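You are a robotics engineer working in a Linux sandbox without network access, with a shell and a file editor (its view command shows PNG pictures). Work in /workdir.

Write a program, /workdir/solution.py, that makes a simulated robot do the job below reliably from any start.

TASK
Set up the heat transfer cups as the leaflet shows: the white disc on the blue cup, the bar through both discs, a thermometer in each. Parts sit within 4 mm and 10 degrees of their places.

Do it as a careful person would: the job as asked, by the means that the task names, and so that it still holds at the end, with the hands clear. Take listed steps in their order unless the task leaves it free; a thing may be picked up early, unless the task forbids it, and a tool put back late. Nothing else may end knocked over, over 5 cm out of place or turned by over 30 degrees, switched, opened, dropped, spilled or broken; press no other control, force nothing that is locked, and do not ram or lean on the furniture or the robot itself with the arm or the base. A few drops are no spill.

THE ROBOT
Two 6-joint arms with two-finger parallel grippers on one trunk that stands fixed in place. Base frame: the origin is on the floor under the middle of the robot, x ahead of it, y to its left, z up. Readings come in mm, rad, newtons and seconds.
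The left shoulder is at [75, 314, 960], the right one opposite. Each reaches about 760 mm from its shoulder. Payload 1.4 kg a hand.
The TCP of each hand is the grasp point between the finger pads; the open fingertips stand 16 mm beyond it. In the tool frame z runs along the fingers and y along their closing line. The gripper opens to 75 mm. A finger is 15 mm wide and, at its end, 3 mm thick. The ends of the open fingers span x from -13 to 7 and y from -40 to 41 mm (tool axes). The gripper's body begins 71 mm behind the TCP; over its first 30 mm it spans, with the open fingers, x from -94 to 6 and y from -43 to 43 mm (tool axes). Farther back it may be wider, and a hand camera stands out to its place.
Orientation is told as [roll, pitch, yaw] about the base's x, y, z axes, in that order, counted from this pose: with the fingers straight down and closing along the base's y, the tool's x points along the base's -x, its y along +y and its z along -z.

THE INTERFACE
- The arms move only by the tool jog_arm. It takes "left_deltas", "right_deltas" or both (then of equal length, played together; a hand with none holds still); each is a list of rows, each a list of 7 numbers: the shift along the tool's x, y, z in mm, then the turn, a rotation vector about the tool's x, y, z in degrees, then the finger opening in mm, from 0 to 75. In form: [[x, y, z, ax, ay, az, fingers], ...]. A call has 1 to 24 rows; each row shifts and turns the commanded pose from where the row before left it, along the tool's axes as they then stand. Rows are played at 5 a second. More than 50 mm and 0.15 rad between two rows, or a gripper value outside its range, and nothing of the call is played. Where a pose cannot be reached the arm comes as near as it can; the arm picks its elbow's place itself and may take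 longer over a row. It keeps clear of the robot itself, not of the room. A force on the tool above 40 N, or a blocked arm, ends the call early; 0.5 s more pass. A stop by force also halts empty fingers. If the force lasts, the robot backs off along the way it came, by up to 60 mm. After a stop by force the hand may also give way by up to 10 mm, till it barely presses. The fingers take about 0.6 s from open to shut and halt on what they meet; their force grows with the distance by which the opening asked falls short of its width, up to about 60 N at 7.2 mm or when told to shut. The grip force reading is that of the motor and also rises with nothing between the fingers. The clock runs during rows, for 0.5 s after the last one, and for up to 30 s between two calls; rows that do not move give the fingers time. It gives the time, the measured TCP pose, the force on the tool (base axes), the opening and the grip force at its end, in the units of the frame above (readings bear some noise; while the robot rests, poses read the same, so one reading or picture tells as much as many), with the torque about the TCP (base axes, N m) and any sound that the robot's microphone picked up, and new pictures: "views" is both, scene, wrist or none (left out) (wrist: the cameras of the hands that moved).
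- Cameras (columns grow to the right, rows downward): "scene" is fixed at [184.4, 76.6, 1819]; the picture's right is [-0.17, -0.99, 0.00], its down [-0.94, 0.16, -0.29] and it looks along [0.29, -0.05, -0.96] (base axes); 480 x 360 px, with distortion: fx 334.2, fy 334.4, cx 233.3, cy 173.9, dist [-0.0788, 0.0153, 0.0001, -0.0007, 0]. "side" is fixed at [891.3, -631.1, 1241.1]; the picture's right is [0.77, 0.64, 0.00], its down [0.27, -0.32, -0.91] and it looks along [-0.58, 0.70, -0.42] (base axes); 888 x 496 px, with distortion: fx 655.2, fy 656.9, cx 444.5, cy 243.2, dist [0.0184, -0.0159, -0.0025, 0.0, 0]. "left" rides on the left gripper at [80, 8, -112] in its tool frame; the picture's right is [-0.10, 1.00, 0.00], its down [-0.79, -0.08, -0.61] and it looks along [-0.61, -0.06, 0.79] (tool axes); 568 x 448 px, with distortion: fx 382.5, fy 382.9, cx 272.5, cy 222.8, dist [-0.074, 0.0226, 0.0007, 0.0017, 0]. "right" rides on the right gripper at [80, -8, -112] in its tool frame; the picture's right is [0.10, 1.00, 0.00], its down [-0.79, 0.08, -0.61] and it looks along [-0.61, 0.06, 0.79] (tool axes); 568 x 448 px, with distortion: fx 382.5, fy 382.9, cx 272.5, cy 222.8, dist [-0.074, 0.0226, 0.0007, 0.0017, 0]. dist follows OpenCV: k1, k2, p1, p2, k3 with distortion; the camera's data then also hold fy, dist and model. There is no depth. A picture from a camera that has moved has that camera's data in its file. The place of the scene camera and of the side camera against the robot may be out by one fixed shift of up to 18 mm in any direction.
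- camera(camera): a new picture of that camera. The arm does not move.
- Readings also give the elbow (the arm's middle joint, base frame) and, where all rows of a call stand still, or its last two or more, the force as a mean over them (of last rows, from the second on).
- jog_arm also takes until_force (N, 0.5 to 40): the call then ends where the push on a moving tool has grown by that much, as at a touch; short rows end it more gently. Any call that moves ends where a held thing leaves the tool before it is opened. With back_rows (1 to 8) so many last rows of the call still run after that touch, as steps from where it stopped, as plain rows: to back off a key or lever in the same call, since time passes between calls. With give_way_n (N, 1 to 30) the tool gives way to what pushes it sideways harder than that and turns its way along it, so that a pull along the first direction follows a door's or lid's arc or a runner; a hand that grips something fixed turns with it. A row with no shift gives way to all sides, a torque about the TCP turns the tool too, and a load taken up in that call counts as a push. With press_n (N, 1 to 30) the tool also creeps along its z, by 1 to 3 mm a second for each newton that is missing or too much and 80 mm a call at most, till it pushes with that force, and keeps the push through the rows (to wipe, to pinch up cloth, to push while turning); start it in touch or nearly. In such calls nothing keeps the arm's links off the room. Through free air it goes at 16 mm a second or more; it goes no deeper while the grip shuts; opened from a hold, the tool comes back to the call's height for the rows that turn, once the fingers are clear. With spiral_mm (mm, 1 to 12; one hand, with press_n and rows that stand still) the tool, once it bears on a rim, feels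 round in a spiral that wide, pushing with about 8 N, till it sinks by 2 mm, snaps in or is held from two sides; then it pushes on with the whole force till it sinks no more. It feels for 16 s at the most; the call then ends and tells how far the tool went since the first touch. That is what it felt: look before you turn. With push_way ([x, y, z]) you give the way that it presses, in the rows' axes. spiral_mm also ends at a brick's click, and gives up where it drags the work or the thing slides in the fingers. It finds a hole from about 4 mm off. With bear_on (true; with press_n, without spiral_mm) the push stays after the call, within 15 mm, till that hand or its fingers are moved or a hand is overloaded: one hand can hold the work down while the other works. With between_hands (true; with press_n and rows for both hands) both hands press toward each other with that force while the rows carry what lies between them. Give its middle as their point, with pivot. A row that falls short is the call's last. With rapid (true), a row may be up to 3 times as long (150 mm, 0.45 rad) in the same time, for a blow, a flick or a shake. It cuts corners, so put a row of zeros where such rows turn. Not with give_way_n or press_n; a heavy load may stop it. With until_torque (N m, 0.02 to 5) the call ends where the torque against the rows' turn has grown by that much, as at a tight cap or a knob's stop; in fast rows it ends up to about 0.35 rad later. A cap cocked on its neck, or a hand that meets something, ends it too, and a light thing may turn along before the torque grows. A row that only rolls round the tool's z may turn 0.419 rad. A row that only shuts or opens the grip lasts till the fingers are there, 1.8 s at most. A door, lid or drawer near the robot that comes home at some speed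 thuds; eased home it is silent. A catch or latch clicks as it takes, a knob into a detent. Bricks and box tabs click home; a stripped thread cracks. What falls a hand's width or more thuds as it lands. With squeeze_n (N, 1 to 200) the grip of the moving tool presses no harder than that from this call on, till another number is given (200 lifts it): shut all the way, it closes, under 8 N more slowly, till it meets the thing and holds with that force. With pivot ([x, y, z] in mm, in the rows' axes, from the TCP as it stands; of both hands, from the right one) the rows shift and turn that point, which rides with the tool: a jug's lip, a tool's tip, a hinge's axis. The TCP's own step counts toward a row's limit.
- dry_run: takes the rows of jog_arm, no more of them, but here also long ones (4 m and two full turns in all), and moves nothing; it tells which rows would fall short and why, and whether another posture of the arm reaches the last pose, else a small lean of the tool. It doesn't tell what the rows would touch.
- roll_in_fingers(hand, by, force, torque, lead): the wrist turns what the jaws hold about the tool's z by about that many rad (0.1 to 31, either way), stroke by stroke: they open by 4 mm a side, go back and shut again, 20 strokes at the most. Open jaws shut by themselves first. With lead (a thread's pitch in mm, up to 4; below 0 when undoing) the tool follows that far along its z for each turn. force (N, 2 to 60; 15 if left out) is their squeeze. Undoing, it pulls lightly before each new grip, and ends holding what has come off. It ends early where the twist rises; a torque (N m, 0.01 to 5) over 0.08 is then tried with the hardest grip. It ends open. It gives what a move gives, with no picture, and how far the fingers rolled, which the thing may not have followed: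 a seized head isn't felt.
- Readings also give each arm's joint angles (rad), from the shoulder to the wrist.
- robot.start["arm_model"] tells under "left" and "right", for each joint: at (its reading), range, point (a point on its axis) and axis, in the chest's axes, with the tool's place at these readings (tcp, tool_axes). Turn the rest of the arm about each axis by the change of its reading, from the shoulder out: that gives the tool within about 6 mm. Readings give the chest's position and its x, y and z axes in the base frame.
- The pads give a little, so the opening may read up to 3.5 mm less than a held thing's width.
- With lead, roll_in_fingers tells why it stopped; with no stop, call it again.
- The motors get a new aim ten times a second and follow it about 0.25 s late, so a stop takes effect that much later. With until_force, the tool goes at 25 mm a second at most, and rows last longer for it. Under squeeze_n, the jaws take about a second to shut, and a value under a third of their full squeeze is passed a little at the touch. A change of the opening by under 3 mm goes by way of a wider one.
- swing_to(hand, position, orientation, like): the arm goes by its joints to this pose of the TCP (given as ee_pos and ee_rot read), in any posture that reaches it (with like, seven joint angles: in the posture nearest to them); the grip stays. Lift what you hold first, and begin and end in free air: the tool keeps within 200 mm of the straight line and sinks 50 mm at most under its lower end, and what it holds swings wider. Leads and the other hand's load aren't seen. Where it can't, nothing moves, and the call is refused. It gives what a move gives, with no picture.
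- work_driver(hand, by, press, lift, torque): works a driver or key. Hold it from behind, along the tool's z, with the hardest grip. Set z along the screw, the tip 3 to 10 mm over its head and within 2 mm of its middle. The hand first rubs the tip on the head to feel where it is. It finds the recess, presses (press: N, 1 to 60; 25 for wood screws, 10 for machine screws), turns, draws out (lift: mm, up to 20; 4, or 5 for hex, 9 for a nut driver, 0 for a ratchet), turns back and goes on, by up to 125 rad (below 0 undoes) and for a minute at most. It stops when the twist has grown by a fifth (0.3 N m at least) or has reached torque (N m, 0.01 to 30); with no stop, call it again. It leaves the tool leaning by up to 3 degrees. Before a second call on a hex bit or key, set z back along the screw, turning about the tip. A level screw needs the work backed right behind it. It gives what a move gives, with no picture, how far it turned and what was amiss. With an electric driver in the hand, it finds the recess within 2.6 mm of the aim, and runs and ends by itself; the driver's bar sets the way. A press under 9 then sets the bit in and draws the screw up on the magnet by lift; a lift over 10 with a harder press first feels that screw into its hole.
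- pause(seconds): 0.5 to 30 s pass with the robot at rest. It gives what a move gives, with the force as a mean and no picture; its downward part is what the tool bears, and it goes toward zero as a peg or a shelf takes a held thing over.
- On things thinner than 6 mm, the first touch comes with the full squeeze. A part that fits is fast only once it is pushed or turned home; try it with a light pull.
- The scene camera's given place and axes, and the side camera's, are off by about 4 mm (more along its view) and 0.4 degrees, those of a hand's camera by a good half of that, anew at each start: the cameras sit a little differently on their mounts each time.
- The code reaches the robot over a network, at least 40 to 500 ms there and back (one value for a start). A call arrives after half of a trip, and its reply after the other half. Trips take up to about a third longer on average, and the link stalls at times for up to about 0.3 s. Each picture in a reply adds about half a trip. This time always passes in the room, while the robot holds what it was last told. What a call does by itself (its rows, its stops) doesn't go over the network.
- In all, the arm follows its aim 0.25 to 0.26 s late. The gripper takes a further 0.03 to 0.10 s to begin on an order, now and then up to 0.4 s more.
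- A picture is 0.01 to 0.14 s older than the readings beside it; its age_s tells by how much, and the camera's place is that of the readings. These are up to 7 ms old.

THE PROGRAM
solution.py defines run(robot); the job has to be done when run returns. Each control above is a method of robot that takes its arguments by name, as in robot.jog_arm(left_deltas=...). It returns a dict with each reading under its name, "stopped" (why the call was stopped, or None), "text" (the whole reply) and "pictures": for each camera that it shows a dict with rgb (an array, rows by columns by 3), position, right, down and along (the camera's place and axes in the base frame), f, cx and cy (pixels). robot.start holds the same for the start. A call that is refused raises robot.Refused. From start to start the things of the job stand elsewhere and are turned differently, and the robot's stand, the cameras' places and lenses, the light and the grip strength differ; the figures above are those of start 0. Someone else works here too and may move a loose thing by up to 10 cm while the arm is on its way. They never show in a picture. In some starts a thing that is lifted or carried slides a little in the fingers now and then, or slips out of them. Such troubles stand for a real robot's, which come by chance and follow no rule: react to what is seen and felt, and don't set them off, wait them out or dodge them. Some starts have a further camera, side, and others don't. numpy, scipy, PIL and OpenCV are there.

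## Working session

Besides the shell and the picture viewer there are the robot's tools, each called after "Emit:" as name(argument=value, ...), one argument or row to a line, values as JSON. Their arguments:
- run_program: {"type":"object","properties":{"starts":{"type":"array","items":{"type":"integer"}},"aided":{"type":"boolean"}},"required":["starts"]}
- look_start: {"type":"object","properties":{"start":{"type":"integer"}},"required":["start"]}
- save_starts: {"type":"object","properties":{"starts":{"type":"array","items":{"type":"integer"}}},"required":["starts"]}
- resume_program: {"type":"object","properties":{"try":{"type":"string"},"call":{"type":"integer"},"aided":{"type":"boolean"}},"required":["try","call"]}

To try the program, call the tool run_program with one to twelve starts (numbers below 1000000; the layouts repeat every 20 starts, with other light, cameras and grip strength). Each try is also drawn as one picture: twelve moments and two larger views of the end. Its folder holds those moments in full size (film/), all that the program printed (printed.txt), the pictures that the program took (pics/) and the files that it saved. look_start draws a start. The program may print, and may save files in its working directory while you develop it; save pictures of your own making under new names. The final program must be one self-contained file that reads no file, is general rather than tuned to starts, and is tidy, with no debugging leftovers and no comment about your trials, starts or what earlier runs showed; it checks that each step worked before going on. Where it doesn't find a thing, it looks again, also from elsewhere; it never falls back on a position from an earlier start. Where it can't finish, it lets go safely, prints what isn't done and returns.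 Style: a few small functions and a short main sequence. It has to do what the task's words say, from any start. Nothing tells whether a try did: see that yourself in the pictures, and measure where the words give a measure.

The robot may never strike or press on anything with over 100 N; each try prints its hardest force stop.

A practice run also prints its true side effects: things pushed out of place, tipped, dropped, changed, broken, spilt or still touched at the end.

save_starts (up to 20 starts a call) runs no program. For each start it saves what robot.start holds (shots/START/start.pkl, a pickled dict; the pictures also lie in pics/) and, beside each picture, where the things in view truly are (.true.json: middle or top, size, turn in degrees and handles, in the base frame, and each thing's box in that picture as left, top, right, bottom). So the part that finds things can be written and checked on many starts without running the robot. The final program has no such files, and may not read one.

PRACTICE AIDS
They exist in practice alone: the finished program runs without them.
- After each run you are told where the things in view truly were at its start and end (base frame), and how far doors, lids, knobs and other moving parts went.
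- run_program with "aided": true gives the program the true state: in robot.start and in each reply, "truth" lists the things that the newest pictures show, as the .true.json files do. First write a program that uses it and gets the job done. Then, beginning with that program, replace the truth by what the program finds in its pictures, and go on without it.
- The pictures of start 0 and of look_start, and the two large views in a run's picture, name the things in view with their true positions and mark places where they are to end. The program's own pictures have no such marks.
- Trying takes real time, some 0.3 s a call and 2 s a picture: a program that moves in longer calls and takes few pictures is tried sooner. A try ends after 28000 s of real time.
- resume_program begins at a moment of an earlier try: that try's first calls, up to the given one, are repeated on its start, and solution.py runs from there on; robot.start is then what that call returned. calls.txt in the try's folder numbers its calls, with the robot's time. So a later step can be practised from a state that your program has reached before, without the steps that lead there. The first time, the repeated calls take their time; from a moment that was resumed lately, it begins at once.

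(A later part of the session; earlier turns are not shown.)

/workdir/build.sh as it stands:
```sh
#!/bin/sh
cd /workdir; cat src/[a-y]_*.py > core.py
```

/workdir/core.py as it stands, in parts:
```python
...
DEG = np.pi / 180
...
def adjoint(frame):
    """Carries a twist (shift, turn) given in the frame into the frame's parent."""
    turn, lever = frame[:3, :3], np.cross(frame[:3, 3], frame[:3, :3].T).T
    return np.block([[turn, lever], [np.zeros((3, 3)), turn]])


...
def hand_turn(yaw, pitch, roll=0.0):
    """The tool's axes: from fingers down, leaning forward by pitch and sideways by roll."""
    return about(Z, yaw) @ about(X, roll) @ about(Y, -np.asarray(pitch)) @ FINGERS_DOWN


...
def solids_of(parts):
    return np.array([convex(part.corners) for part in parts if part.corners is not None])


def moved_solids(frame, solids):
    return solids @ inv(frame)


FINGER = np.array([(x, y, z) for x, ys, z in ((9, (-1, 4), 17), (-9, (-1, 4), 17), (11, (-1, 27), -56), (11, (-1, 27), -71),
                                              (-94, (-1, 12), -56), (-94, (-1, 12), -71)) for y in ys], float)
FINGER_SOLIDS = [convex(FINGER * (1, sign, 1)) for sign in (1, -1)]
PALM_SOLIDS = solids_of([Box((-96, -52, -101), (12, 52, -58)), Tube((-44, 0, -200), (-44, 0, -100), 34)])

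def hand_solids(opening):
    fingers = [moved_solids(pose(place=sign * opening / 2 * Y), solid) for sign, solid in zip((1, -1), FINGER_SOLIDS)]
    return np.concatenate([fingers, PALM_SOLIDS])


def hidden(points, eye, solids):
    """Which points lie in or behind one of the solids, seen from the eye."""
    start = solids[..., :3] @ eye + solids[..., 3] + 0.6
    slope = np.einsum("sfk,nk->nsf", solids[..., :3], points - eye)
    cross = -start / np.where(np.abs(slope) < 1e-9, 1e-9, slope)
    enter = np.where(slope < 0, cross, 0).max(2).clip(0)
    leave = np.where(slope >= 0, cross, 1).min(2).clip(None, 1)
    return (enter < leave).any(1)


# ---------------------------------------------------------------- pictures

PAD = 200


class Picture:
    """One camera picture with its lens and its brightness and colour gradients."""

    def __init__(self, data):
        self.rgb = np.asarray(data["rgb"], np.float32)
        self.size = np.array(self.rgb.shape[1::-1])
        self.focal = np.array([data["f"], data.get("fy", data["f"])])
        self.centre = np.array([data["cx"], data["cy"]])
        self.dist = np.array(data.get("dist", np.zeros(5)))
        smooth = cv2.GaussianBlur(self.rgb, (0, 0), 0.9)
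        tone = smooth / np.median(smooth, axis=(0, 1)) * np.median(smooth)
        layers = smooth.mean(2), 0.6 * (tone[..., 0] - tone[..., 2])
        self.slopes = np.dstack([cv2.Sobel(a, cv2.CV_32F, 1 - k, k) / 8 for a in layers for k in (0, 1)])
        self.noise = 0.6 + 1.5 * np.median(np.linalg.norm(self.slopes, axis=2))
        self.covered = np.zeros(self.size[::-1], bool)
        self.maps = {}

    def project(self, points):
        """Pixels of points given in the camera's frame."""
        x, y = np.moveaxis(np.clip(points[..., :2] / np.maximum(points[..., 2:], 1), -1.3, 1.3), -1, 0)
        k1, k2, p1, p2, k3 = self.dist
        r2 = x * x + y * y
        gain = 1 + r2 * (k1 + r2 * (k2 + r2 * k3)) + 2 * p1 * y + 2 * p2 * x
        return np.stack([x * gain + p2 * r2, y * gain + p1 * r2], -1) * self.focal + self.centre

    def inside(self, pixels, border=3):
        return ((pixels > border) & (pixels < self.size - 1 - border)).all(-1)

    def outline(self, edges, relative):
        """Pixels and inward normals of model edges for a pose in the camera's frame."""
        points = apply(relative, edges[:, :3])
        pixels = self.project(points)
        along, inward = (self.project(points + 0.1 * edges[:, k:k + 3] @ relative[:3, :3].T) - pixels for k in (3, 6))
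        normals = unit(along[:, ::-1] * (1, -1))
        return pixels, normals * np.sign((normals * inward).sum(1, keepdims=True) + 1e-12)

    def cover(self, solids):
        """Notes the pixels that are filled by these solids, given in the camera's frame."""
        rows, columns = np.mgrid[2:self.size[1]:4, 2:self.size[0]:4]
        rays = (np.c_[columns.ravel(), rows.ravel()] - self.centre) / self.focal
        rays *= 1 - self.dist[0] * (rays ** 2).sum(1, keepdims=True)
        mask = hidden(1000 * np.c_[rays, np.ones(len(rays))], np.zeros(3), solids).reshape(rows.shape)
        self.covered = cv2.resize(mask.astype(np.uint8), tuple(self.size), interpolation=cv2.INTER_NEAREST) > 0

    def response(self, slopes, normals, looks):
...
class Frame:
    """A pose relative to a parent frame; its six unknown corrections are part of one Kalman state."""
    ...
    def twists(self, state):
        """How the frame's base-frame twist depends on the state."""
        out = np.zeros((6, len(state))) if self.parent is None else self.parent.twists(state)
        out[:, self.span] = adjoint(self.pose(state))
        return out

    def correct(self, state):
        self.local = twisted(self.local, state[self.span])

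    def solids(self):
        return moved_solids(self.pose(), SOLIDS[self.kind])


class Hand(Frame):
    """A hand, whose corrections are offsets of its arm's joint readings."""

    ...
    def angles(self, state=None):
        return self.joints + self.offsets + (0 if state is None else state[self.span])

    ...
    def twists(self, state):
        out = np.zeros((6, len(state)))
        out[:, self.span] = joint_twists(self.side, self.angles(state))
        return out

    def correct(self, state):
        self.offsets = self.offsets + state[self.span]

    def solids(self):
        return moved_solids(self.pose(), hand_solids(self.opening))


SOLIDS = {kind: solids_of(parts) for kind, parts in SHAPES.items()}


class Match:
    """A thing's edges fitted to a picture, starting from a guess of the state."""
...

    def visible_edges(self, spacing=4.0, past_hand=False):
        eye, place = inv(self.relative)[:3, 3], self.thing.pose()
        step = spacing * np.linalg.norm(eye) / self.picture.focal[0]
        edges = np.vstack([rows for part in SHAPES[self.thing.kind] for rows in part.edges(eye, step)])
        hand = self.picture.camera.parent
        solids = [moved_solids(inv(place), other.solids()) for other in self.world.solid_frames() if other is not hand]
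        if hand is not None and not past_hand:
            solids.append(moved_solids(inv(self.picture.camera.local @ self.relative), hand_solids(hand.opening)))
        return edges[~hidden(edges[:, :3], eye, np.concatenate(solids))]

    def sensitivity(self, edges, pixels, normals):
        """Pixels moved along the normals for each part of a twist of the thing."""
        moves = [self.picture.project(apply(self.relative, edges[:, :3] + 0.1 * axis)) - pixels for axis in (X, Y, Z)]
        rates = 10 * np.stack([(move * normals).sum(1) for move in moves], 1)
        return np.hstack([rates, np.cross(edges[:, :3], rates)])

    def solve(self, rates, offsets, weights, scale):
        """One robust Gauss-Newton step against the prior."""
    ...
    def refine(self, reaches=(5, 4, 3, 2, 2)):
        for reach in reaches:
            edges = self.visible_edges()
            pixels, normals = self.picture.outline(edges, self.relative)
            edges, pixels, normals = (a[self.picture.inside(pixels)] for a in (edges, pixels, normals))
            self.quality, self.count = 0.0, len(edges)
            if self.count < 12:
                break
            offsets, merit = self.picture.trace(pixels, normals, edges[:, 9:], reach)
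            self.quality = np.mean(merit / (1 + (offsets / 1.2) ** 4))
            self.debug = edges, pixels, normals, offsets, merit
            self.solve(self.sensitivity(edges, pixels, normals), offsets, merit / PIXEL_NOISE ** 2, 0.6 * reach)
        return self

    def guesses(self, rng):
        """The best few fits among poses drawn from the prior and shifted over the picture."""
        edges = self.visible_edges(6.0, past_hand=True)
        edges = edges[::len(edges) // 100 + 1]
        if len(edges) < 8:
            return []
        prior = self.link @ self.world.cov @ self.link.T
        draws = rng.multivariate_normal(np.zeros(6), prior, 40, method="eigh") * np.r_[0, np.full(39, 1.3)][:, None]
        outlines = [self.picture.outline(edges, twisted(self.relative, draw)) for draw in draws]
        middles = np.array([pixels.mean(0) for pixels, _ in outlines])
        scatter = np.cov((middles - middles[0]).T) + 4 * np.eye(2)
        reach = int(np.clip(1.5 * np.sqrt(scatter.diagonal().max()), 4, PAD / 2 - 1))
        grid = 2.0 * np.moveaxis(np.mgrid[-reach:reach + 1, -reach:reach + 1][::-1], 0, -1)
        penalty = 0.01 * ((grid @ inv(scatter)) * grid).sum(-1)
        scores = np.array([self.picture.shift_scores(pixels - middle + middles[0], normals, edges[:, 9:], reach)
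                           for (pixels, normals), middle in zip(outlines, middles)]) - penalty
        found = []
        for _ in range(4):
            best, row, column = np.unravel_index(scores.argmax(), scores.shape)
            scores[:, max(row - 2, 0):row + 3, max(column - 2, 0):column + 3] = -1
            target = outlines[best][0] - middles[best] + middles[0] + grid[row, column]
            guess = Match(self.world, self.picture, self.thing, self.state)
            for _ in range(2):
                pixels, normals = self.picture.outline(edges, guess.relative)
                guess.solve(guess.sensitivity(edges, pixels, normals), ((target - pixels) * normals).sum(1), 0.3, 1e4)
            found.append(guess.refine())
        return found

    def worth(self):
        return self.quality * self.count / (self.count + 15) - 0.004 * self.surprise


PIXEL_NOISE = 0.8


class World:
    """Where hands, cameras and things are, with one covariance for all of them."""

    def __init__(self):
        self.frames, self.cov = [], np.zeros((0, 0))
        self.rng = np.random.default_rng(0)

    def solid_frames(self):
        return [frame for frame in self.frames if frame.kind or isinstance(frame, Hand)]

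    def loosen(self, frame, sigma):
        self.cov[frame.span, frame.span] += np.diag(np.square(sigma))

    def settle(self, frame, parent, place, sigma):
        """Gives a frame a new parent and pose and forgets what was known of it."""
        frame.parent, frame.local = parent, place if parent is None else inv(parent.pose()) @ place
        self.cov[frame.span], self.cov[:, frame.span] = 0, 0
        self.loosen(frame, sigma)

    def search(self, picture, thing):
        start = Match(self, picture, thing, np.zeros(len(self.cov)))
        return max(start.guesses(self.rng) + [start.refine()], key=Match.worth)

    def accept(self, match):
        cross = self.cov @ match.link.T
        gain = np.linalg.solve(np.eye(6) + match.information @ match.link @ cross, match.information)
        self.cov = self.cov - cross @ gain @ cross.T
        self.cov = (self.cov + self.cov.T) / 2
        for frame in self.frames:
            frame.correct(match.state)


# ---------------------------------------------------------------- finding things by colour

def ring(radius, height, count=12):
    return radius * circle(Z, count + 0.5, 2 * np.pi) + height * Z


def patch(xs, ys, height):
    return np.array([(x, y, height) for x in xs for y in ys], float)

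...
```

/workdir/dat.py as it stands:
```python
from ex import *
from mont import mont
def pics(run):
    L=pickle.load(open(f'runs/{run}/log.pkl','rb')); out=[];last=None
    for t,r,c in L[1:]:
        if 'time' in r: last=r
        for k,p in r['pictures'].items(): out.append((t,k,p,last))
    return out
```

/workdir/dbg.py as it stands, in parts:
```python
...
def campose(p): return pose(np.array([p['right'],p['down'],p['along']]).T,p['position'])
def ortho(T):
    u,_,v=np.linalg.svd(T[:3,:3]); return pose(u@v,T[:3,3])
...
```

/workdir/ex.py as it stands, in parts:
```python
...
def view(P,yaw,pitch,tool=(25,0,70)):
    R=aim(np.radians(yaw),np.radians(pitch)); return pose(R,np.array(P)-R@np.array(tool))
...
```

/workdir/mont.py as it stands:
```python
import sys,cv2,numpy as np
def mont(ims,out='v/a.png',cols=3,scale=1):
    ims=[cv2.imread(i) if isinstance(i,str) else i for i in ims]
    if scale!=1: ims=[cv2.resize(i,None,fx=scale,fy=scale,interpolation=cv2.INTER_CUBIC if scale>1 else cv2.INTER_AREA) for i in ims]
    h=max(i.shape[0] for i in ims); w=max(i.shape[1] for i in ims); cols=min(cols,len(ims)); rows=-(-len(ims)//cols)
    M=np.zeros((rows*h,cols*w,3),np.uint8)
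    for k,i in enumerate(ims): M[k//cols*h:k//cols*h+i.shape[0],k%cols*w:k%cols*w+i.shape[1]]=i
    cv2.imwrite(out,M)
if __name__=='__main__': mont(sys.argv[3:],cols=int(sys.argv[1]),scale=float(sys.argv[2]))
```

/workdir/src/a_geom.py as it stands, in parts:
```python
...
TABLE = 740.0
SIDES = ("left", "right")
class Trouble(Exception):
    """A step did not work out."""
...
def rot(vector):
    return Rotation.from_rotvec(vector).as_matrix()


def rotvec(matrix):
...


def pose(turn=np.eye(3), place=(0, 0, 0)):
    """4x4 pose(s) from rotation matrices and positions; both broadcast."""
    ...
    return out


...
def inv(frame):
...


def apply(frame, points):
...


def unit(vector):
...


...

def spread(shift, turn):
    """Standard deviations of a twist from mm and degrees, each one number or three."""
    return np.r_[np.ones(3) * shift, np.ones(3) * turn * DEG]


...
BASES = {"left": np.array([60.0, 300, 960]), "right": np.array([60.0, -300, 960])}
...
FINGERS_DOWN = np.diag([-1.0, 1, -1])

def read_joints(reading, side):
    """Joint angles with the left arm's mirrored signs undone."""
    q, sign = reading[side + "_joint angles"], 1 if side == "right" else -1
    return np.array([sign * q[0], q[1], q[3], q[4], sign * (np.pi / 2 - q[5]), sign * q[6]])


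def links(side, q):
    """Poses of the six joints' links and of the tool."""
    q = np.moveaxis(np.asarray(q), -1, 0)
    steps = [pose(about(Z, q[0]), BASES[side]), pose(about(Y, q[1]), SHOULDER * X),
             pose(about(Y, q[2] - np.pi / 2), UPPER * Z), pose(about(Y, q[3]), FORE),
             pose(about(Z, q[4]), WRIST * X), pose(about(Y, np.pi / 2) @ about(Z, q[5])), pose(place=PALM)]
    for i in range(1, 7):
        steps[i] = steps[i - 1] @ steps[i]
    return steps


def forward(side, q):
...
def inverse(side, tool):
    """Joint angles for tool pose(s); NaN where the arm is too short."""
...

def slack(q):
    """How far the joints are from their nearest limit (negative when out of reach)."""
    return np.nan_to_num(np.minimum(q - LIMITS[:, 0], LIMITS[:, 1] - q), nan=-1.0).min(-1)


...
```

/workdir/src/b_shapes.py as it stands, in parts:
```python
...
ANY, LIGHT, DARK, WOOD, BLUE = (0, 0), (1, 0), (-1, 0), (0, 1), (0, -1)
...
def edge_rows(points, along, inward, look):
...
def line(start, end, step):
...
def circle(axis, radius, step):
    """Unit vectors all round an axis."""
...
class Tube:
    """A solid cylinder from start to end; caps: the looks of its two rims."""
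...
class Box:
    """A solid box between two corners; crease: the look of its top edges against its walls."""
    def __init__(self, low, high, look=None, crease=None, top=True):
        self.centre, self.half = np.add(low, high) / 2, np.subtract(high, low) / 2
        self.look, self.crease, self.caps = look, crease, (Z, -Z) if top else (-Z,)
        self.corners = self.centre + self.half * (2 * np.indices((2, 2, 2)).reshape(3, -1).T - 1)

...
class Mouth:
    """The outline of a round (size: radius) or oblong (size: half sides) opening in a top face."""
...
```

```bash
cd /workdir; export OMP_NUM_THREADS=1 OPENBLAS_NUM_THREADS=1; cp src/c_parts.py v/c_parts_old.py; python - <<'E'
import re
s=open('src/a_geom.py').read()
a=s.index('def read_joints'); b=s.index('def links')
s=s[:a]+s[b:]
s=s.replace('''def slack(q):''','''def read_joints(reply, side):
    turn = Rotation.from_euler("xyz", reply[side + "_ee_rot"]).as_matrix()
    return inverse(side, pose(turn @ FINGERS_DOWN, reply[side + "_ee_pos"]))


def slack(q):''')
s=s.replace('''def spread(shift, turn):''','''def between(start, end, count):
    """Evenly spaced poses after start, up to end."""
    shares = np.arange(1, count + 1)[:, None] / count
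    return pose(start[:3, :3] @ rot(shares * rotvec(inv(start) @ end)), start[:3, 3] + shares * (end - start)[:3, 3])


def spread(shift, turn):''')
open('src/a_geom.py','w').write(s)
s=open('src/b_shapes.py').read()
s=s.replace('self.corners = self.centre + self.half * (2 * np.indices((2, 2, 2)).reshape(3, -1).T - 1)','self.corners = self.centre + self.half * (2 * np.indices((2, 2, 2)).reshape(3, -1)[::-1].T - 1)')
s+='''

class Sheet:
    """A leaning sheet with these four corners; the room beneath it counts as solid."""

    def __init__(self, outline, look):
        self.outline, self.look = np.array(outline, float), look
        self.corners = np.vstack([self.outline, self.outline * (1, 1, 0)])

    def edges(self, eye, step):
        return [edge_rows(line(start, end, step), unit(end - start), unit(self.outline.mean(0) - (start + end) / 2), self.look)
                for start, end in zip(self.outline, np.roll(self.outline, 1, axis=0))]
'''
open('src/b_shapes.py','w').write(s)
E
cat > src/c_parts.py <<'E'


# ---------------------------------------------------------------- the kit, each thing from the middle of its foot

WELLS = np.array([(-55, 0, 24), (55, 0, 24)])
SLOT, HOLE = np.array([9.1, 0, 18.6]), np.array([-10, 0, 18.6])
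LEG, BLOCK_HOLE, RACK_FLOOR = 46, 32, 8


def disc_shape(look, crease):
    return [Tube((0, 0, 8.2), (0, 0, 19), 28.9, look, ((None, look), (look, None, crease))),
            Tube((0, 0, 0), (0, 0, 8.2), 20), Mouth(SLOT, (3.22, 8.85)), Mouth(HOLE, 3.8)]


SHAPES = {
    "holder": [Box((-111.1, -48.6, 2.9), (111.1, 48.6, 24), WOOD, LIGHT)] + [Mouth(well, 30.67) for well in WELLS],
    "sleeve": [Tube((0, 0, 0), (0, 0, 60), 29.9, DARK, ((None, ANY), (LIGHT, None, LIGHT))), Mouth((0, 0, 60), 24.95)],
    "white cup": [Tube((0, 0, 0), (0, 0, 75), 24.55, LIGHT, ((None, LIGHT), (LIGHT, None, LIGHT))), Mouth((0, 0, 75), 21.2)],
    "blue cup": [Tube((0, 0, 0), (0, 0, 75), 24.55, BLUE, ((None, BLUE), (BLUE,))), Mouth((0, 0, 75), 22.4, WOOD)],
    "white disc": disc_shape(LIGHT, LIGHT),
    "black disc": disc_shape(DARK, None),
    "bar": [Box((x - 2.5, -8, 0), (x + 2.5, 8, 95), ANY, top=False) for x in (LEG, -LEG)]
    + [Tube((-30.4, y, 119.7), (30.4, y, 119.7), 8.6, ANY, ((ANY, ANY), (ANY, ANY))) for y in (4.5, -4.5)]
    + [Box((-48, -8, 100), (48, 8, 122))],
    "thermometer": [Tube((0, 0, 0), (0, 0, 200), 3.66, ANY, ((None, ANY), (ANY, ANY))),
                    Tube((0, 0, 151.1), (0, 0, 161.3), 7.4, DARK, ((DARK, DARK), (DARK, DARK)))],
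    "stand": [Box((-62, -28, 0), (62, 28, 30), WOOD, LIGHT)],
    "block": [Box((-28, -55, 0), (28, 55, 45), WOOD, LIGHT)],
    "leaflet": [Sheet([(-210, -96, 2), (210, -96, 2), (210, 94, 265), (-210, 94, 265)], LIGHT)],
}
E
sed -i 's/    + \[Box((-48, -8, 100), (48, 8, 122))\],//; s/for y in (4.5, -4.5)\]$/for y in (4.5, -4.5)],/' src/c_parts.py; sed -i '/^$/N;/^\n    "thermometer"/s/^\n//' src/c_parts.py
cat > src/g_room.py <<'E'


# ---------------------------------------------------------------- the room that an arm needs

# Balls that fill an arm, as link, x, y, z and radius; those of a finger are counted from its pad.
ARM_BALLS = np.array([(1, 0, 0, 150, 36), (1, 0, 0, 205, 38), (1, 0, 0, 264, 48)]
                     + [(2, x, 0, 60, 42) for x in (0, 60, 120, 180, 245)]
                     + [(3, 35, 0, 15, 42), (3, 74, 0, 45, 45), (4, 10, 0, 0, 42), (6, 80, 0, -112, 24), (6, 45, 0, -120, 14)])
PALM_BALLS = np.array([(6, -44, 0, -120, 40)] + [(6, x, y, -84, 25) for x in (-74, -44, -14) for y in (-32, 0, 32)])
FINGER_BALLS = np.array([(6, -9, 2, 12, 4), (6, 3, 2, 12, 4), (6, -8, 3, 1, 7), (6, 2, 3, 1, 7), (6, -6, 6, -15, 14),
                         (6, -10, 10, -36, 19), (6, -35, 8, -48, 18), (6, -8, 12, -60, 19), (6, -55, 8, -60, 17), (6, -82, 6, -62, 14)])
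STAND_SOLIDS = solids_of([Box((-140, -435, 780), (160, 435, 850)), Tube((-60, 0, 850), (-60, 0, 1800), 35)]
                         + [Tube(base - 110 * Z, base + 35 * Z, 45) for base in BASES.values()])
BALL_FACES = unit(np.array([n for n in np.indices((3, 3, 3)).reshape(3, -1).T - 1.0 if 1 <= n @ n <= 2]))


def skin(parts):
    """Points spread over the outside of a thing."""
    halves = [np.split(part.corners, 2) for part in parts if part.corners is not None]
    return np.vstack([np.linspace(low, high, 2 + int(np.linalg.norm(high[0] - low[0]) / 30))[:, ::1 + len(low) // 8].reshape(-1, 3)
                      for low, high in halves])


def balls_of(opening, load=()):
    """The balls of a whole arm; load: points of what it holds, in the tool's frame."""
    fingers = [(FINGER_BALLS + (0, 0, opening / 2, 0, 0)) * (1, 1, sign, 1, 1) for sign in (1, -1)]
    return np.vstack([ARM_BALLS, PALM_BALLS, *fingers] + [(6, *point, 0) for point in load])


def ball_centres(side, angles, balls):
    frames = np.stack(links(side, angles), -3)[..., balls[:, 0].astype(int), :3, :]
    return np.einsum("...bij,bj->...bi", frames[..., :3], balls[:, 1:4]) + frames[..., 3]


def arm_solids(side, angles, opening):
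    reach = ball_centres(side, angles, ARM_BALLS) @ BALL_FACES.T + ARM_BALLS[:, 4:]
    planes = np.dstack([np.broadcast_to(BALL_FACES, reach.shape + (3,)), -reach])
    return np.concatenate([moved_solids(forward(side, angles), hand_solids(opening)), planes])


def distance(points, solids):
    """How far points are at least from the nearest of the solids."""
    columns = np.c_[points.reshape(-1, 3), np.ones(points.size // 3)].T.astype(np.float32)
    gaps = np.full(columns.shape[1], 1e3, np.float32)
    for solid in solids.astype(np.float32):
        np.minimum(gaps, (solid @ columns).max(0), out=gaps)
    return gaps.reshape(points.shape[:-1])


def clearance(side, angles, balls, solids):
    """The least gap between the arm and the table or the solids, for each posture."""
    centres = ball_centres(side, angles, balls)
    return (np.minimum(distance(centres, solids), centres[..., 2] - TABLE) - balls[:, 4]).min(-1)


def strain(angles):
    """A cost that grows near the joints' limits and is infinite beyond them."""
    room, elbow = slack(angles), np.nan_to_num(angles[..., 2])
    cost = (np.maximum(0.4 - room, 0) / 0.2) ** 2 + (np.maximum(1 - elbow, 0) / 0.4) ** 2 + (np.maximum(elbow - 2.3, 0) / 0.2) ** 2
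    return np.where(room > 0.07, cost, np.inf)


def bent_paths(start, goal, bends, count):
    """Joint paths with two arches added to the straight one; they are slow at both ends."""
    share = (1 - np.cos(np.linspace(0, np.pi, count)))[:, None] / 2
    arch = np.sin(np.pi * share) ** 0.8
    return start + share * (goal - start) + arch * ((1 - share) * bends[..., None, 0, :] + share * bends[..., None, 1, :])


def find_path(side, start, goal, balls, solids, rng):
    """A short joint path that keeps well clear, by narrowing down random arches."""
    mean, sigma = np.zeros((2, 6)), np.array([0.25, 0.35, 0.35, 0.35, 0.25, 0.25]) * np.ones((2, 1))
    least = min(20, clearance(side, np.array([start, goal]), balls, solids).min()) - 4
    best, margin = mean, min(0.06, slack(start), slack(goal)) - 1e-6
    for turn in range(12):
        bends = np.concatenate([[best], mean + sigma * rng.normal(size=(50 if turn else 0, 2, 6))])
        paths = bent_paths(start, goal, bends, 22)
        gaps = clearance(side, paths, balls, solids)
        steps = np.linalg.norm(np.diff(paths, axis=1) * (400, 450, 350, 200, 200, 100), axis=2)
        squeeze = (np.maximum(45 - gaps, 0) / 12) ** 2 + 50 * np.maximum(margin - slack(paths), 0)
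        costs = (steps * (1 + squeeze[:, 1:] + squeeze[:, :-1])).sum(1) + 200 * np.maximum(least + 3 - gaps, 0).sum(1)
        order = costs.argsort()
        best = bends[order[0]]
        if turn:
            mean, sigma = bends[order[:8]].mean(0), 0.4 * sigma + 0.6 * bends[order[:8]].std(0)
        path = bent_paths(start, goal, best, 60)
        if clearance(side, path, balls, solids).min() >= (least if turn > 2 else 40) and slack(path).min() >= margin:
            return bent_paths(start, goal, best, 4 + int(steps[order[0]].sum() / 22))[1:]
    raise Trouble("no free way for the %s arm" % side)
E
./build.sh; cat > t7.py <<'E'
from dbg import *
ims=[]
for i in (1,11,12,13):
    s=pickle.load(open(f'shots/{i}/start.pkl','rb')); p=s['pictures']['side']; pic=Picture(p); C=inv(ortho(campose(p))); im=p['rgb'][...,::-1].copy()
    for h in SIDES:
        B=balls_of(75); c=apply(C,ball_centres(h,read_joints(s,h),B))
        for cc,px,r in zip(c,pic.project(c),B[:,4]): cv2.circle(im,tuple(px.astype(int)),int(r*p['f']/cc[2]),(0,255,0),1)
    for px in pic.project(apply(C,Box((-140,-435,780),(160,435,850)).corners)): cv2.circle(im,tuple(px.astype(int)),4,(0,0,255),-1)
    ims.append(im)
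mont(ims,cols=2)
print({k:len(skin(v)) for k,v in SHAPES.items()})
E
python t7.py; tail -12 src/c_parts.py
```

```text
{'holder': 8, 'sleeve': 24, 'white cup': 24, 'blue cup': 24, 'white disc': 24, 'black disc': 24, 'bar': 88, 'thermometer': 60, 'stand': 12, 'block': 12, 'leaflet': 8}
    "white cup": [Tube((0, 0, 0), (0, 0, 75), 24.55, LIGHT, ((None, LIGHT), (LIGHT, None, LIGHT))), Mouth((0, 0, 75), 21.2)],
    "blue cup": [Tube((0, 0, 0), (0, 0, 75), 24.55, BLUE, ((None, BLUE), (BLUE,))), Mouth((0, 0, 75), 22.4, WOOD)],
    "white disc": disc_shape(LIGHT, LIGHT),
    "black disc": disc_shape(DARK, None),
    "bar": [Box((x - 2.5, -8, 0), (x + 2.5, 8, 95), ANY, top=False) for x in (LEG, -LEG)]
    + [Tube((-30.4, y, 119.7), (30.4, y, 119.7), 8.6, ANY, ((ANY, ANY), (ANY, ANY))) for y in (4.5, -4.5)],
    "thermometer": [Tube((0, 0, 0), (0, 0, 200), 3.66, ANY, ((None, ANY), (ANY, ANY))),
                    Tube((0, 0, 151.1), (0, 0, 161.3), 7.4, DARK, ((DARK, DARK), (DARK, DARK)))],
    "stand": [Box((-62, -28, 0), (62, 28, 30), WOOD, LIGHT)],
    "block": [Box((-28, -55, 0), (28, 55, 45), WOOD, LIGHT)],
    "leaflet": [Sheet([(-210, -96, 2), (210, -96, 2), (210, 94, 265), (-210, 94, 265)], LIGHT)],
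}
```

View /workdir/v/a.png

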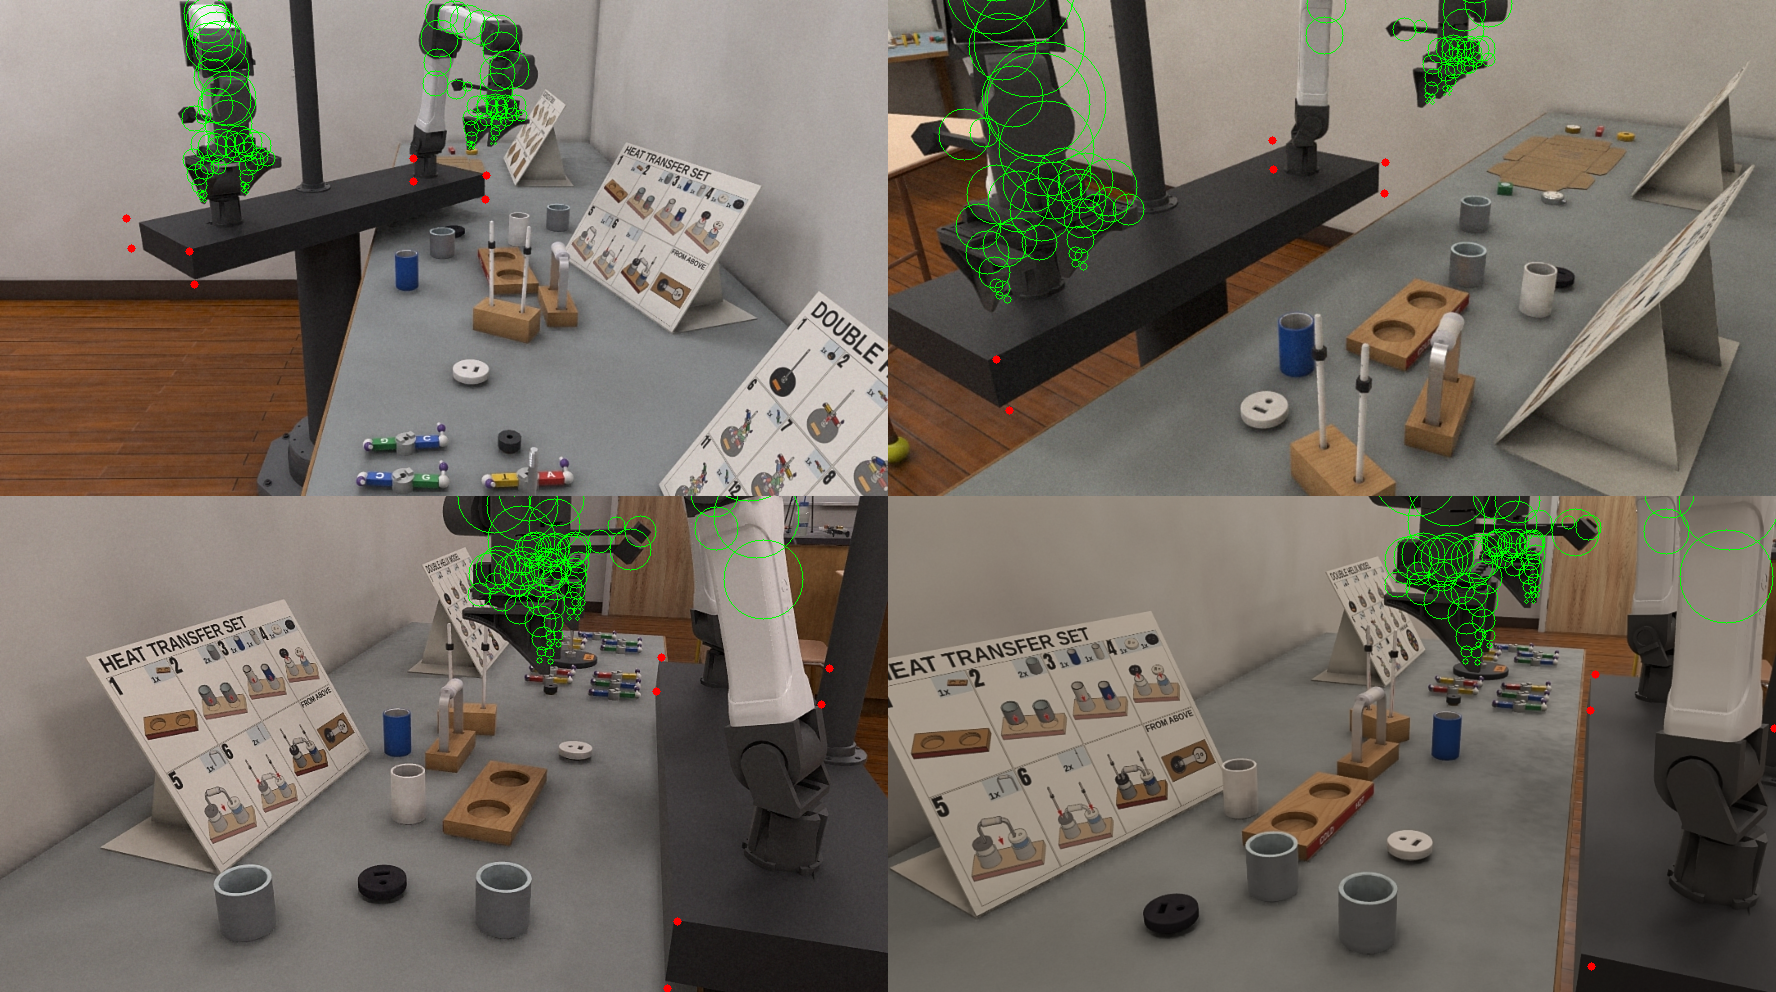

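```bash
cd /workdir; export OMP_NUM_THREADS=1 OPENBLAS_NUM_THREADS=1; sed -i 's/(3, 74, 0, 45, 45)/(3, 74, 0, 55, 48)/' src/g_room.py; python - <<'E'
s=open('src/d_vision.py').read()
s=s.replace('''FINGER = np.array([(x, y, z) for x, ys, z in ((9, (-1, 4), 17), (-9, (-1, 4), 17), (11, (-1, 27), -56), (11, (-1, 27), -71),
                                              (-94, (-1, 12), -56), (-94, (-1, 12), -71)) for y in ys], float)''','''FINGER = np.array([(x, y, z) for x, thick, z in ((9, 4, 17), (-13, 4, 17), (11, 27, -56), (11, 27, -71), (-94, 12, -56), (-94, 12, -71))
                   for y in (-1, thick)], float)''')
s=s.replace('Box((-96, -52, -101), (12, 52, -58))','Box((-96, -52, -101), (10, 52, -62))')
s=s.replace('''    def __init__(self, data):
        self.rgb = np.asarray(data["rgb"], np.float32)''','''    def __init__(self, data, camera):
        self.rgb, self.camera = np.asarray(data["rgb"], np.float32), camera''')
s=s.replace('''PAD = 200

''','''PAD = 200


def camera_pose(data):
    axes = np.array([data["right"], data["down"], data["along"]]).T
    return pose(Rotation.from_matrix(axes).as_matrix(), data["position"])

''')
s=s.replace('''        """Notes the pixels that are filled by these solids, given in the camera's frame."""''','''        """Notes the pixels that are filled by these solids."""''')
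s=s.replace('''        mask = hidden(1000 * np.c_[rays, np.ones(len(rays))], np.zeros(3), solids).reshape(rows.shape)
        self.covered = cv2.resize(mask.astype(np.uint8), tuple(self.size), interpolation=cv2.INTER_NEAREST) > 0
''','''        view = self.camera.pose()
        mask = hidden(apply(view, 2000 * np.c_[rays, np.ones(len(rays))]), view[:3, 3], solids).reshape(rows.shape)
        self.covered |= cv2.resize(mask.astype(np.uint8), tuple(self.size), interpolation=cv2.INTER_NEAREST) > 0

    def colours(self, points):
        """The colours at those of these points that are in view."""
        pixels = self.project(apply(inv(self.camera.pose()), points))
        columns, rows = np.round(pixels[self.inside(pixels)]).astype(int).T
        return self.rgb[rows, columns][~self.covered[rows, columns]]
''')
a=s.index('def hidden'); b=s.index('# ---------------------------------------------------------------- pictures')
s=s[:a]+'''def hidden(points, eyes, solids):
    """Which points lie in or behind one of the solids, seen from the eye or eyes."""
    points, eyes = np.broadcast_arrays(points, eyes)
    rays, starts, out = (points - eyes).reshape(-1, 3).T, eyes.reshape(-1, 3).T, False
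    for solid in solids:
        slope = solid[:, :3] @ rays + 1e-9
        cross = -(solid[:, :3] @ starts + solid[:, 3:] + 0.6) / slope
        out = out | (np.where(slope < 0, cross, 0).max(0, initial=0) < np.where(slope > 0, cross, 1).min(0, initial=1))
    return np.broadcast_to(out, rays.shape[1:]).reshape(points.shape[:-1])


'''+s[b:]
open('src/d_vision.py','w').write(s)

s=open('src/e_world.py').read()
s=s.replace('''    def solids(self):
        return moved_solids(self.pose(), hand_solids(self.opening))
''','''    def solids(self):
        return arm_solids(self.side, self.angles(), self.opening)
''')
s=s.replace('''    def solids(self):
        return moved_solids(self.pose(), SOLIDS[self.kind])
''','''    def solids(self):
        return moved_solids(self.pose(), SOLIDS[self.kind])

    def point(self, local=(0, 0, 0)):
        return apply(self.pose(), np.array([local], float))[0]
''')
a=s.index('    def visible_edges'); b=s.index('    def sensitivity')
s=s[:a]+'''    def visible_edges(self, spacing=4.0, past_hand=False):
        eye, place = inv(self.relative)[:3, 3], self.thing.pose()
        step = spacing * np.linalg.norm(eye) / self.picture.focal[0]
        edges = np.vstack([rows for part in SHAPES[self.thing.kind] for rows in part.edges(eye, step)])
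        hand = self.picture.camera.parent
        solids = self.world.solids(but=[hand]) @ place
        if hand is not None and not past_hand:
            solids = np.concatenate([solids, hand_solids(hand.opening) @ self.picture.camera.local @ self.relative])
        return edges[~hidden(edges[:, :3], eye, solids)]

'''+s[b:]
s=s.replace('''            self.debug = edges, pixels, normals, offsets, merit
''','''            dev("fit", self, edges, pixels, normals, offsets, merit)
''')
s=s.replace('''        scatter = np.cov((middles - middles[0]).T) + 4 * np.eye(2)
''','''        if np.std([pixels for pixels, _ in outlines], axis=0).max() < 1.5:
            return []
        scatter = np.cov((middles - middles[0]).T) + 4 * np.eye(2)
''')
s=s.replace('''    def worth(self):
        return self.quality * self.count / (self.count + 15) - 0.004 * self.surprise


PIXEL_NOISE = 0.8
''','''    def worth(self):
        return self.quality * self.count / (self.count + 15) - 0.004 * self.surprise

    def convincing(self):
        return self.worth() > (0.3 if self.thing.kind == "bar" else 0.38)
''')
s=s.replace('''SOLIDS = {kind: solids_of(parts) for kind, parts in SHAPES.items()}
''','''SOLIDS = {kind: solids_of(parts) for kind, parts in SHAPES.items()}
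PIXEL_NOISE = 0.8
''')
a=s.index('class World')
s=s[:a]+'''class World:
    """Where hands, cameras and things are, with one covariance for all of them."""

    def __init__(self):
        self.frames, self.cov = [], np.zeros((0, 0))
        self.rng = np.random.default_rng(0)

    def solids(self, but=()):
        frames = [frame for frame in self.frames if (frame.kind or isinstance(frame, Hand)) and frame not in but]
        return np.concatenate([STAND_SOLIDS] + [frame.solids() for frame in frames])

    def loosen(self, frame, sigma, axes=np.eye(4)):
        """Adds doubt to a frame's pose; sigma holds in the given axes of that frame."""
        root = adjoint(axes) * sigma
        self.cov[frame.span, frame.span] += root @ root.T

    def settle(self, frame, parent, place, sigma, axes=np.eye(4)):
        """Gives a frame a new parent and pose and forgets what was known of it."""
        frame.parent, frame.local = parent, place if parent is None else inv(parent.pose()) @ place
        self.cov[frame.span], self.cov[:, frame.span] = 0, 0
        self.loosen(frame, sigma, axes)

    def doubt(self, frame, other):
        """The covariance of a frame's twist against another frame, in its own axes."""
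        state = np.zeros(len(self.cov))
        link = adjoint(inv(frame.pose())) @ (frame.twists(state) - other.twists(state))
        return link @ self.cov @ link.T

    def fit(self, picture, thing):
        return Match(self, picture, thing, np.zeros(len(self.cov)))

    def search(self, picture, thing):
        start = self.fit(picture, thing)
        return max(start.guesses(self.rng) + [start.refine()], key=Match.worth)

    def accept(self, match):
        cross = self.cov @ match.link.T
        gain = np.linalg.solve(np.eye(6) + match.information @ match.link @ cross, match.information)
        self.cov = self.cov - cross @ gain @ cross.T
        self.cov = (self.cov + self.cov.T) / 2
        for frame in self.frames:
            frame.correct(match.state)
'''
open('src/e_world.py','w').write(s)
E
cat > src/h_arm.py <<'E'


# ---------------------------------------------------------------- moving an arm

FRICTION = np.array([0.22, 1.25, 0.85, 0.58, 0.5, 0.58]) * DEG
PARKING = {side: inverse(side, pose(hand_turn(sign * 75 * DEG, 0), (130, sign * 560, 1040))) for side, sign in zip(SIDES, (1, -1))}


class Arm(Hand):
    """Moves an arm by its joints and learns how far each trails its command in either direction."""

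    def __init__(self, world, robot, side):
        super().__init__(world, side, np.full(6, 2.2 * DEG))
        self.world, self.robot, self.reply = world, robot, robot.start
        self.joints = self.command = read_joints(robot.start, side)
        self.lags, self.grip, self.load = np.array([-FRICTION, FRICTION]), 75.0, None
        mount = inv(self.pose()) @ camera_pose(robot.start["pictures"][side])
        self.camera = Frame(world, self, mount, spread(1.7, 0.25))

    def read(self, reply):
        joints = read_joints(reply, self.side)
        travel = np.abs(joints - self.joints)
        drift = 0.12 * np.linalg.norm(travel) + 0.006 * np.minimum(travel / DEG, 1)
        self.world.loosen(self, np.sqrt(drift) * DEG)
        self.reply, self.joints, self.opening = reply, joints, max(reply[self.side + "_opening"], 0)

    def play(self, commands=(), rest=3, **options):
        """Sends joint commands as rows, followed by rows that stand still."""
        stops = np.array([self.command, *commands])
        steps = inv(forward(self.side, stops[:-1])) @ forward(self.side, stops[1:]) if len(commands) else []
        counts = [1 + int(max(np.linalg.norm(step[:3, 3]) / 44, np.linalg.norm(rotvec(step)) / 0.125)) for step in steps]
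        aims = np.vstack([stops[:1]] + [np.linspace(a, b, n + 1)[1:] for a, b, n in zip(stops, stops[1:], counts)] + [stops[-1:]] * rest)
        for first in range(0, len(aims) - 1, 24):
            tools = forward(self.side, aims[first:first + 25])
            steps = inv(tools[:-1]) @ tools[1:]
            rows = np.c_[steps[:, :3, 3], rotvec(steps) / DEG, np.full(len(steps), self.grip)]
            self.read(self.robot.jog_arm(**{self.side + "_deltas": rows.tolist()}, **options))
            self.command = aims[first + len(rows)]
            if self.reply["stopped"] or "as far as the arm can" in self.reply["text"]:
                self.command = self.joints
                raise Trouble("the %s arm stopped: %s" % (self.side, self.reply["stopped"] or "out of reach"))

    def follow(self, path, rest=3, free=True):
        """Follows true joint angles, leading each joint by its friction; free: nothing is touched."""
        lag, at, way, commands = self.command - self.joints, self.joints, np.zeros(6), []
        for goal in np.array(path) - self.offsets:
            moves = np.abs(goal - at) > 0.07 * DEG
            way, at = np.where(moves, np.sign(goal - at), way), np.where(moves, goal, at)
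            lag = np.where(moves, np.where(way > 0, self.lags[1], self.lags[0]), lag)
            commands.append(at + lag)
        self.play(commands, rest)
        if free:
            error = np.abs(way) * np.clip(at - self.joints, -DEG, DEG)
            self.lags = self.lags + error * np.where([way < 0, way > 0], 0.6, 0.3)

    def glide(self, goal, step=10, rest=3, free=True):
        """Moves the tool along a straight line."""
        offset = inv(self.pose()) @ goal
        count = 2 + int(max(np.linalg.norm(offset[:3, 3]), 250 * np.linalg.norm(rotvec(offset))) / step)
        path = inverse(self.side, between(self.pose(), goal, count))
        if slack(path - self.offsets).min() < 0.025:
            raise Trouble("a place is out of the %s arm's reach" % self.side)
        self.follow(path, rest, free)

    def balls(self):
        load = apply(self.load.local, skin(SHAPES[self.load.kind])) if self.load else ()
        return balls_of(self.opening, load)

    def travel(self, goal):
        """Goes round all obstacles to these joint angles."""
        solids = self.world.solids(but=[self, self.load])
        self.follow(find_path(self.side, self.angles(), goal, self.balls(), solids, self.world.rng), rest=4)

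    def park(self):
        if np.abs(self.angles() - PARKING[self.side]).max() > 0.2:
            self.travel(PARKING[self.side])

    def fingers(self, opening, squeeze=30):
        self.grip = float(min(opening, 75))
        self.play(rest=6, squeeze_n=squeeze)

    def picture(self):
        self.play(rest=1, views="wrist")
        picture = Picture(self.reply["pictures"][self.side], self.camera)
        picture.cover(moved_solids(self.pose(), hand_solids(self.opening)))
        return picture
E
cat > build.sh <<'E'
#!/bin/sh
cd /workdir; cat src/[a-y]_*.py > core.py; printf '\n\ndef dev(*a): pass\n' >> core.py
cat src/[a-y]_*.py | grep -v '^ *dev(' > final.py
E
./build.sh; python -c "
import core;print(core.PARKING)"; python - <<'E'
import cv2,glob
from dat import pics
from mont import mont
P=[p for p in pics('006_start58') if p[0]=='holder']
mont([p[2]['rgb'][::-1,::-1,::-1] for p in P[:12:2]],cols=3)
E
```

```text
{'left': array([ 1.30796949e+00,  1.84575009e-01,  1.38301918e+00,  1.57399846e+00,
        0.00000000e+00, -1.02744687e-03]), 'right': array([-1.30796949e+00,  1.84575009e-01,  1.38301918e+00,  1.57399846e+00,
        0.00000000e+00,  1.02744687e-03])}
```

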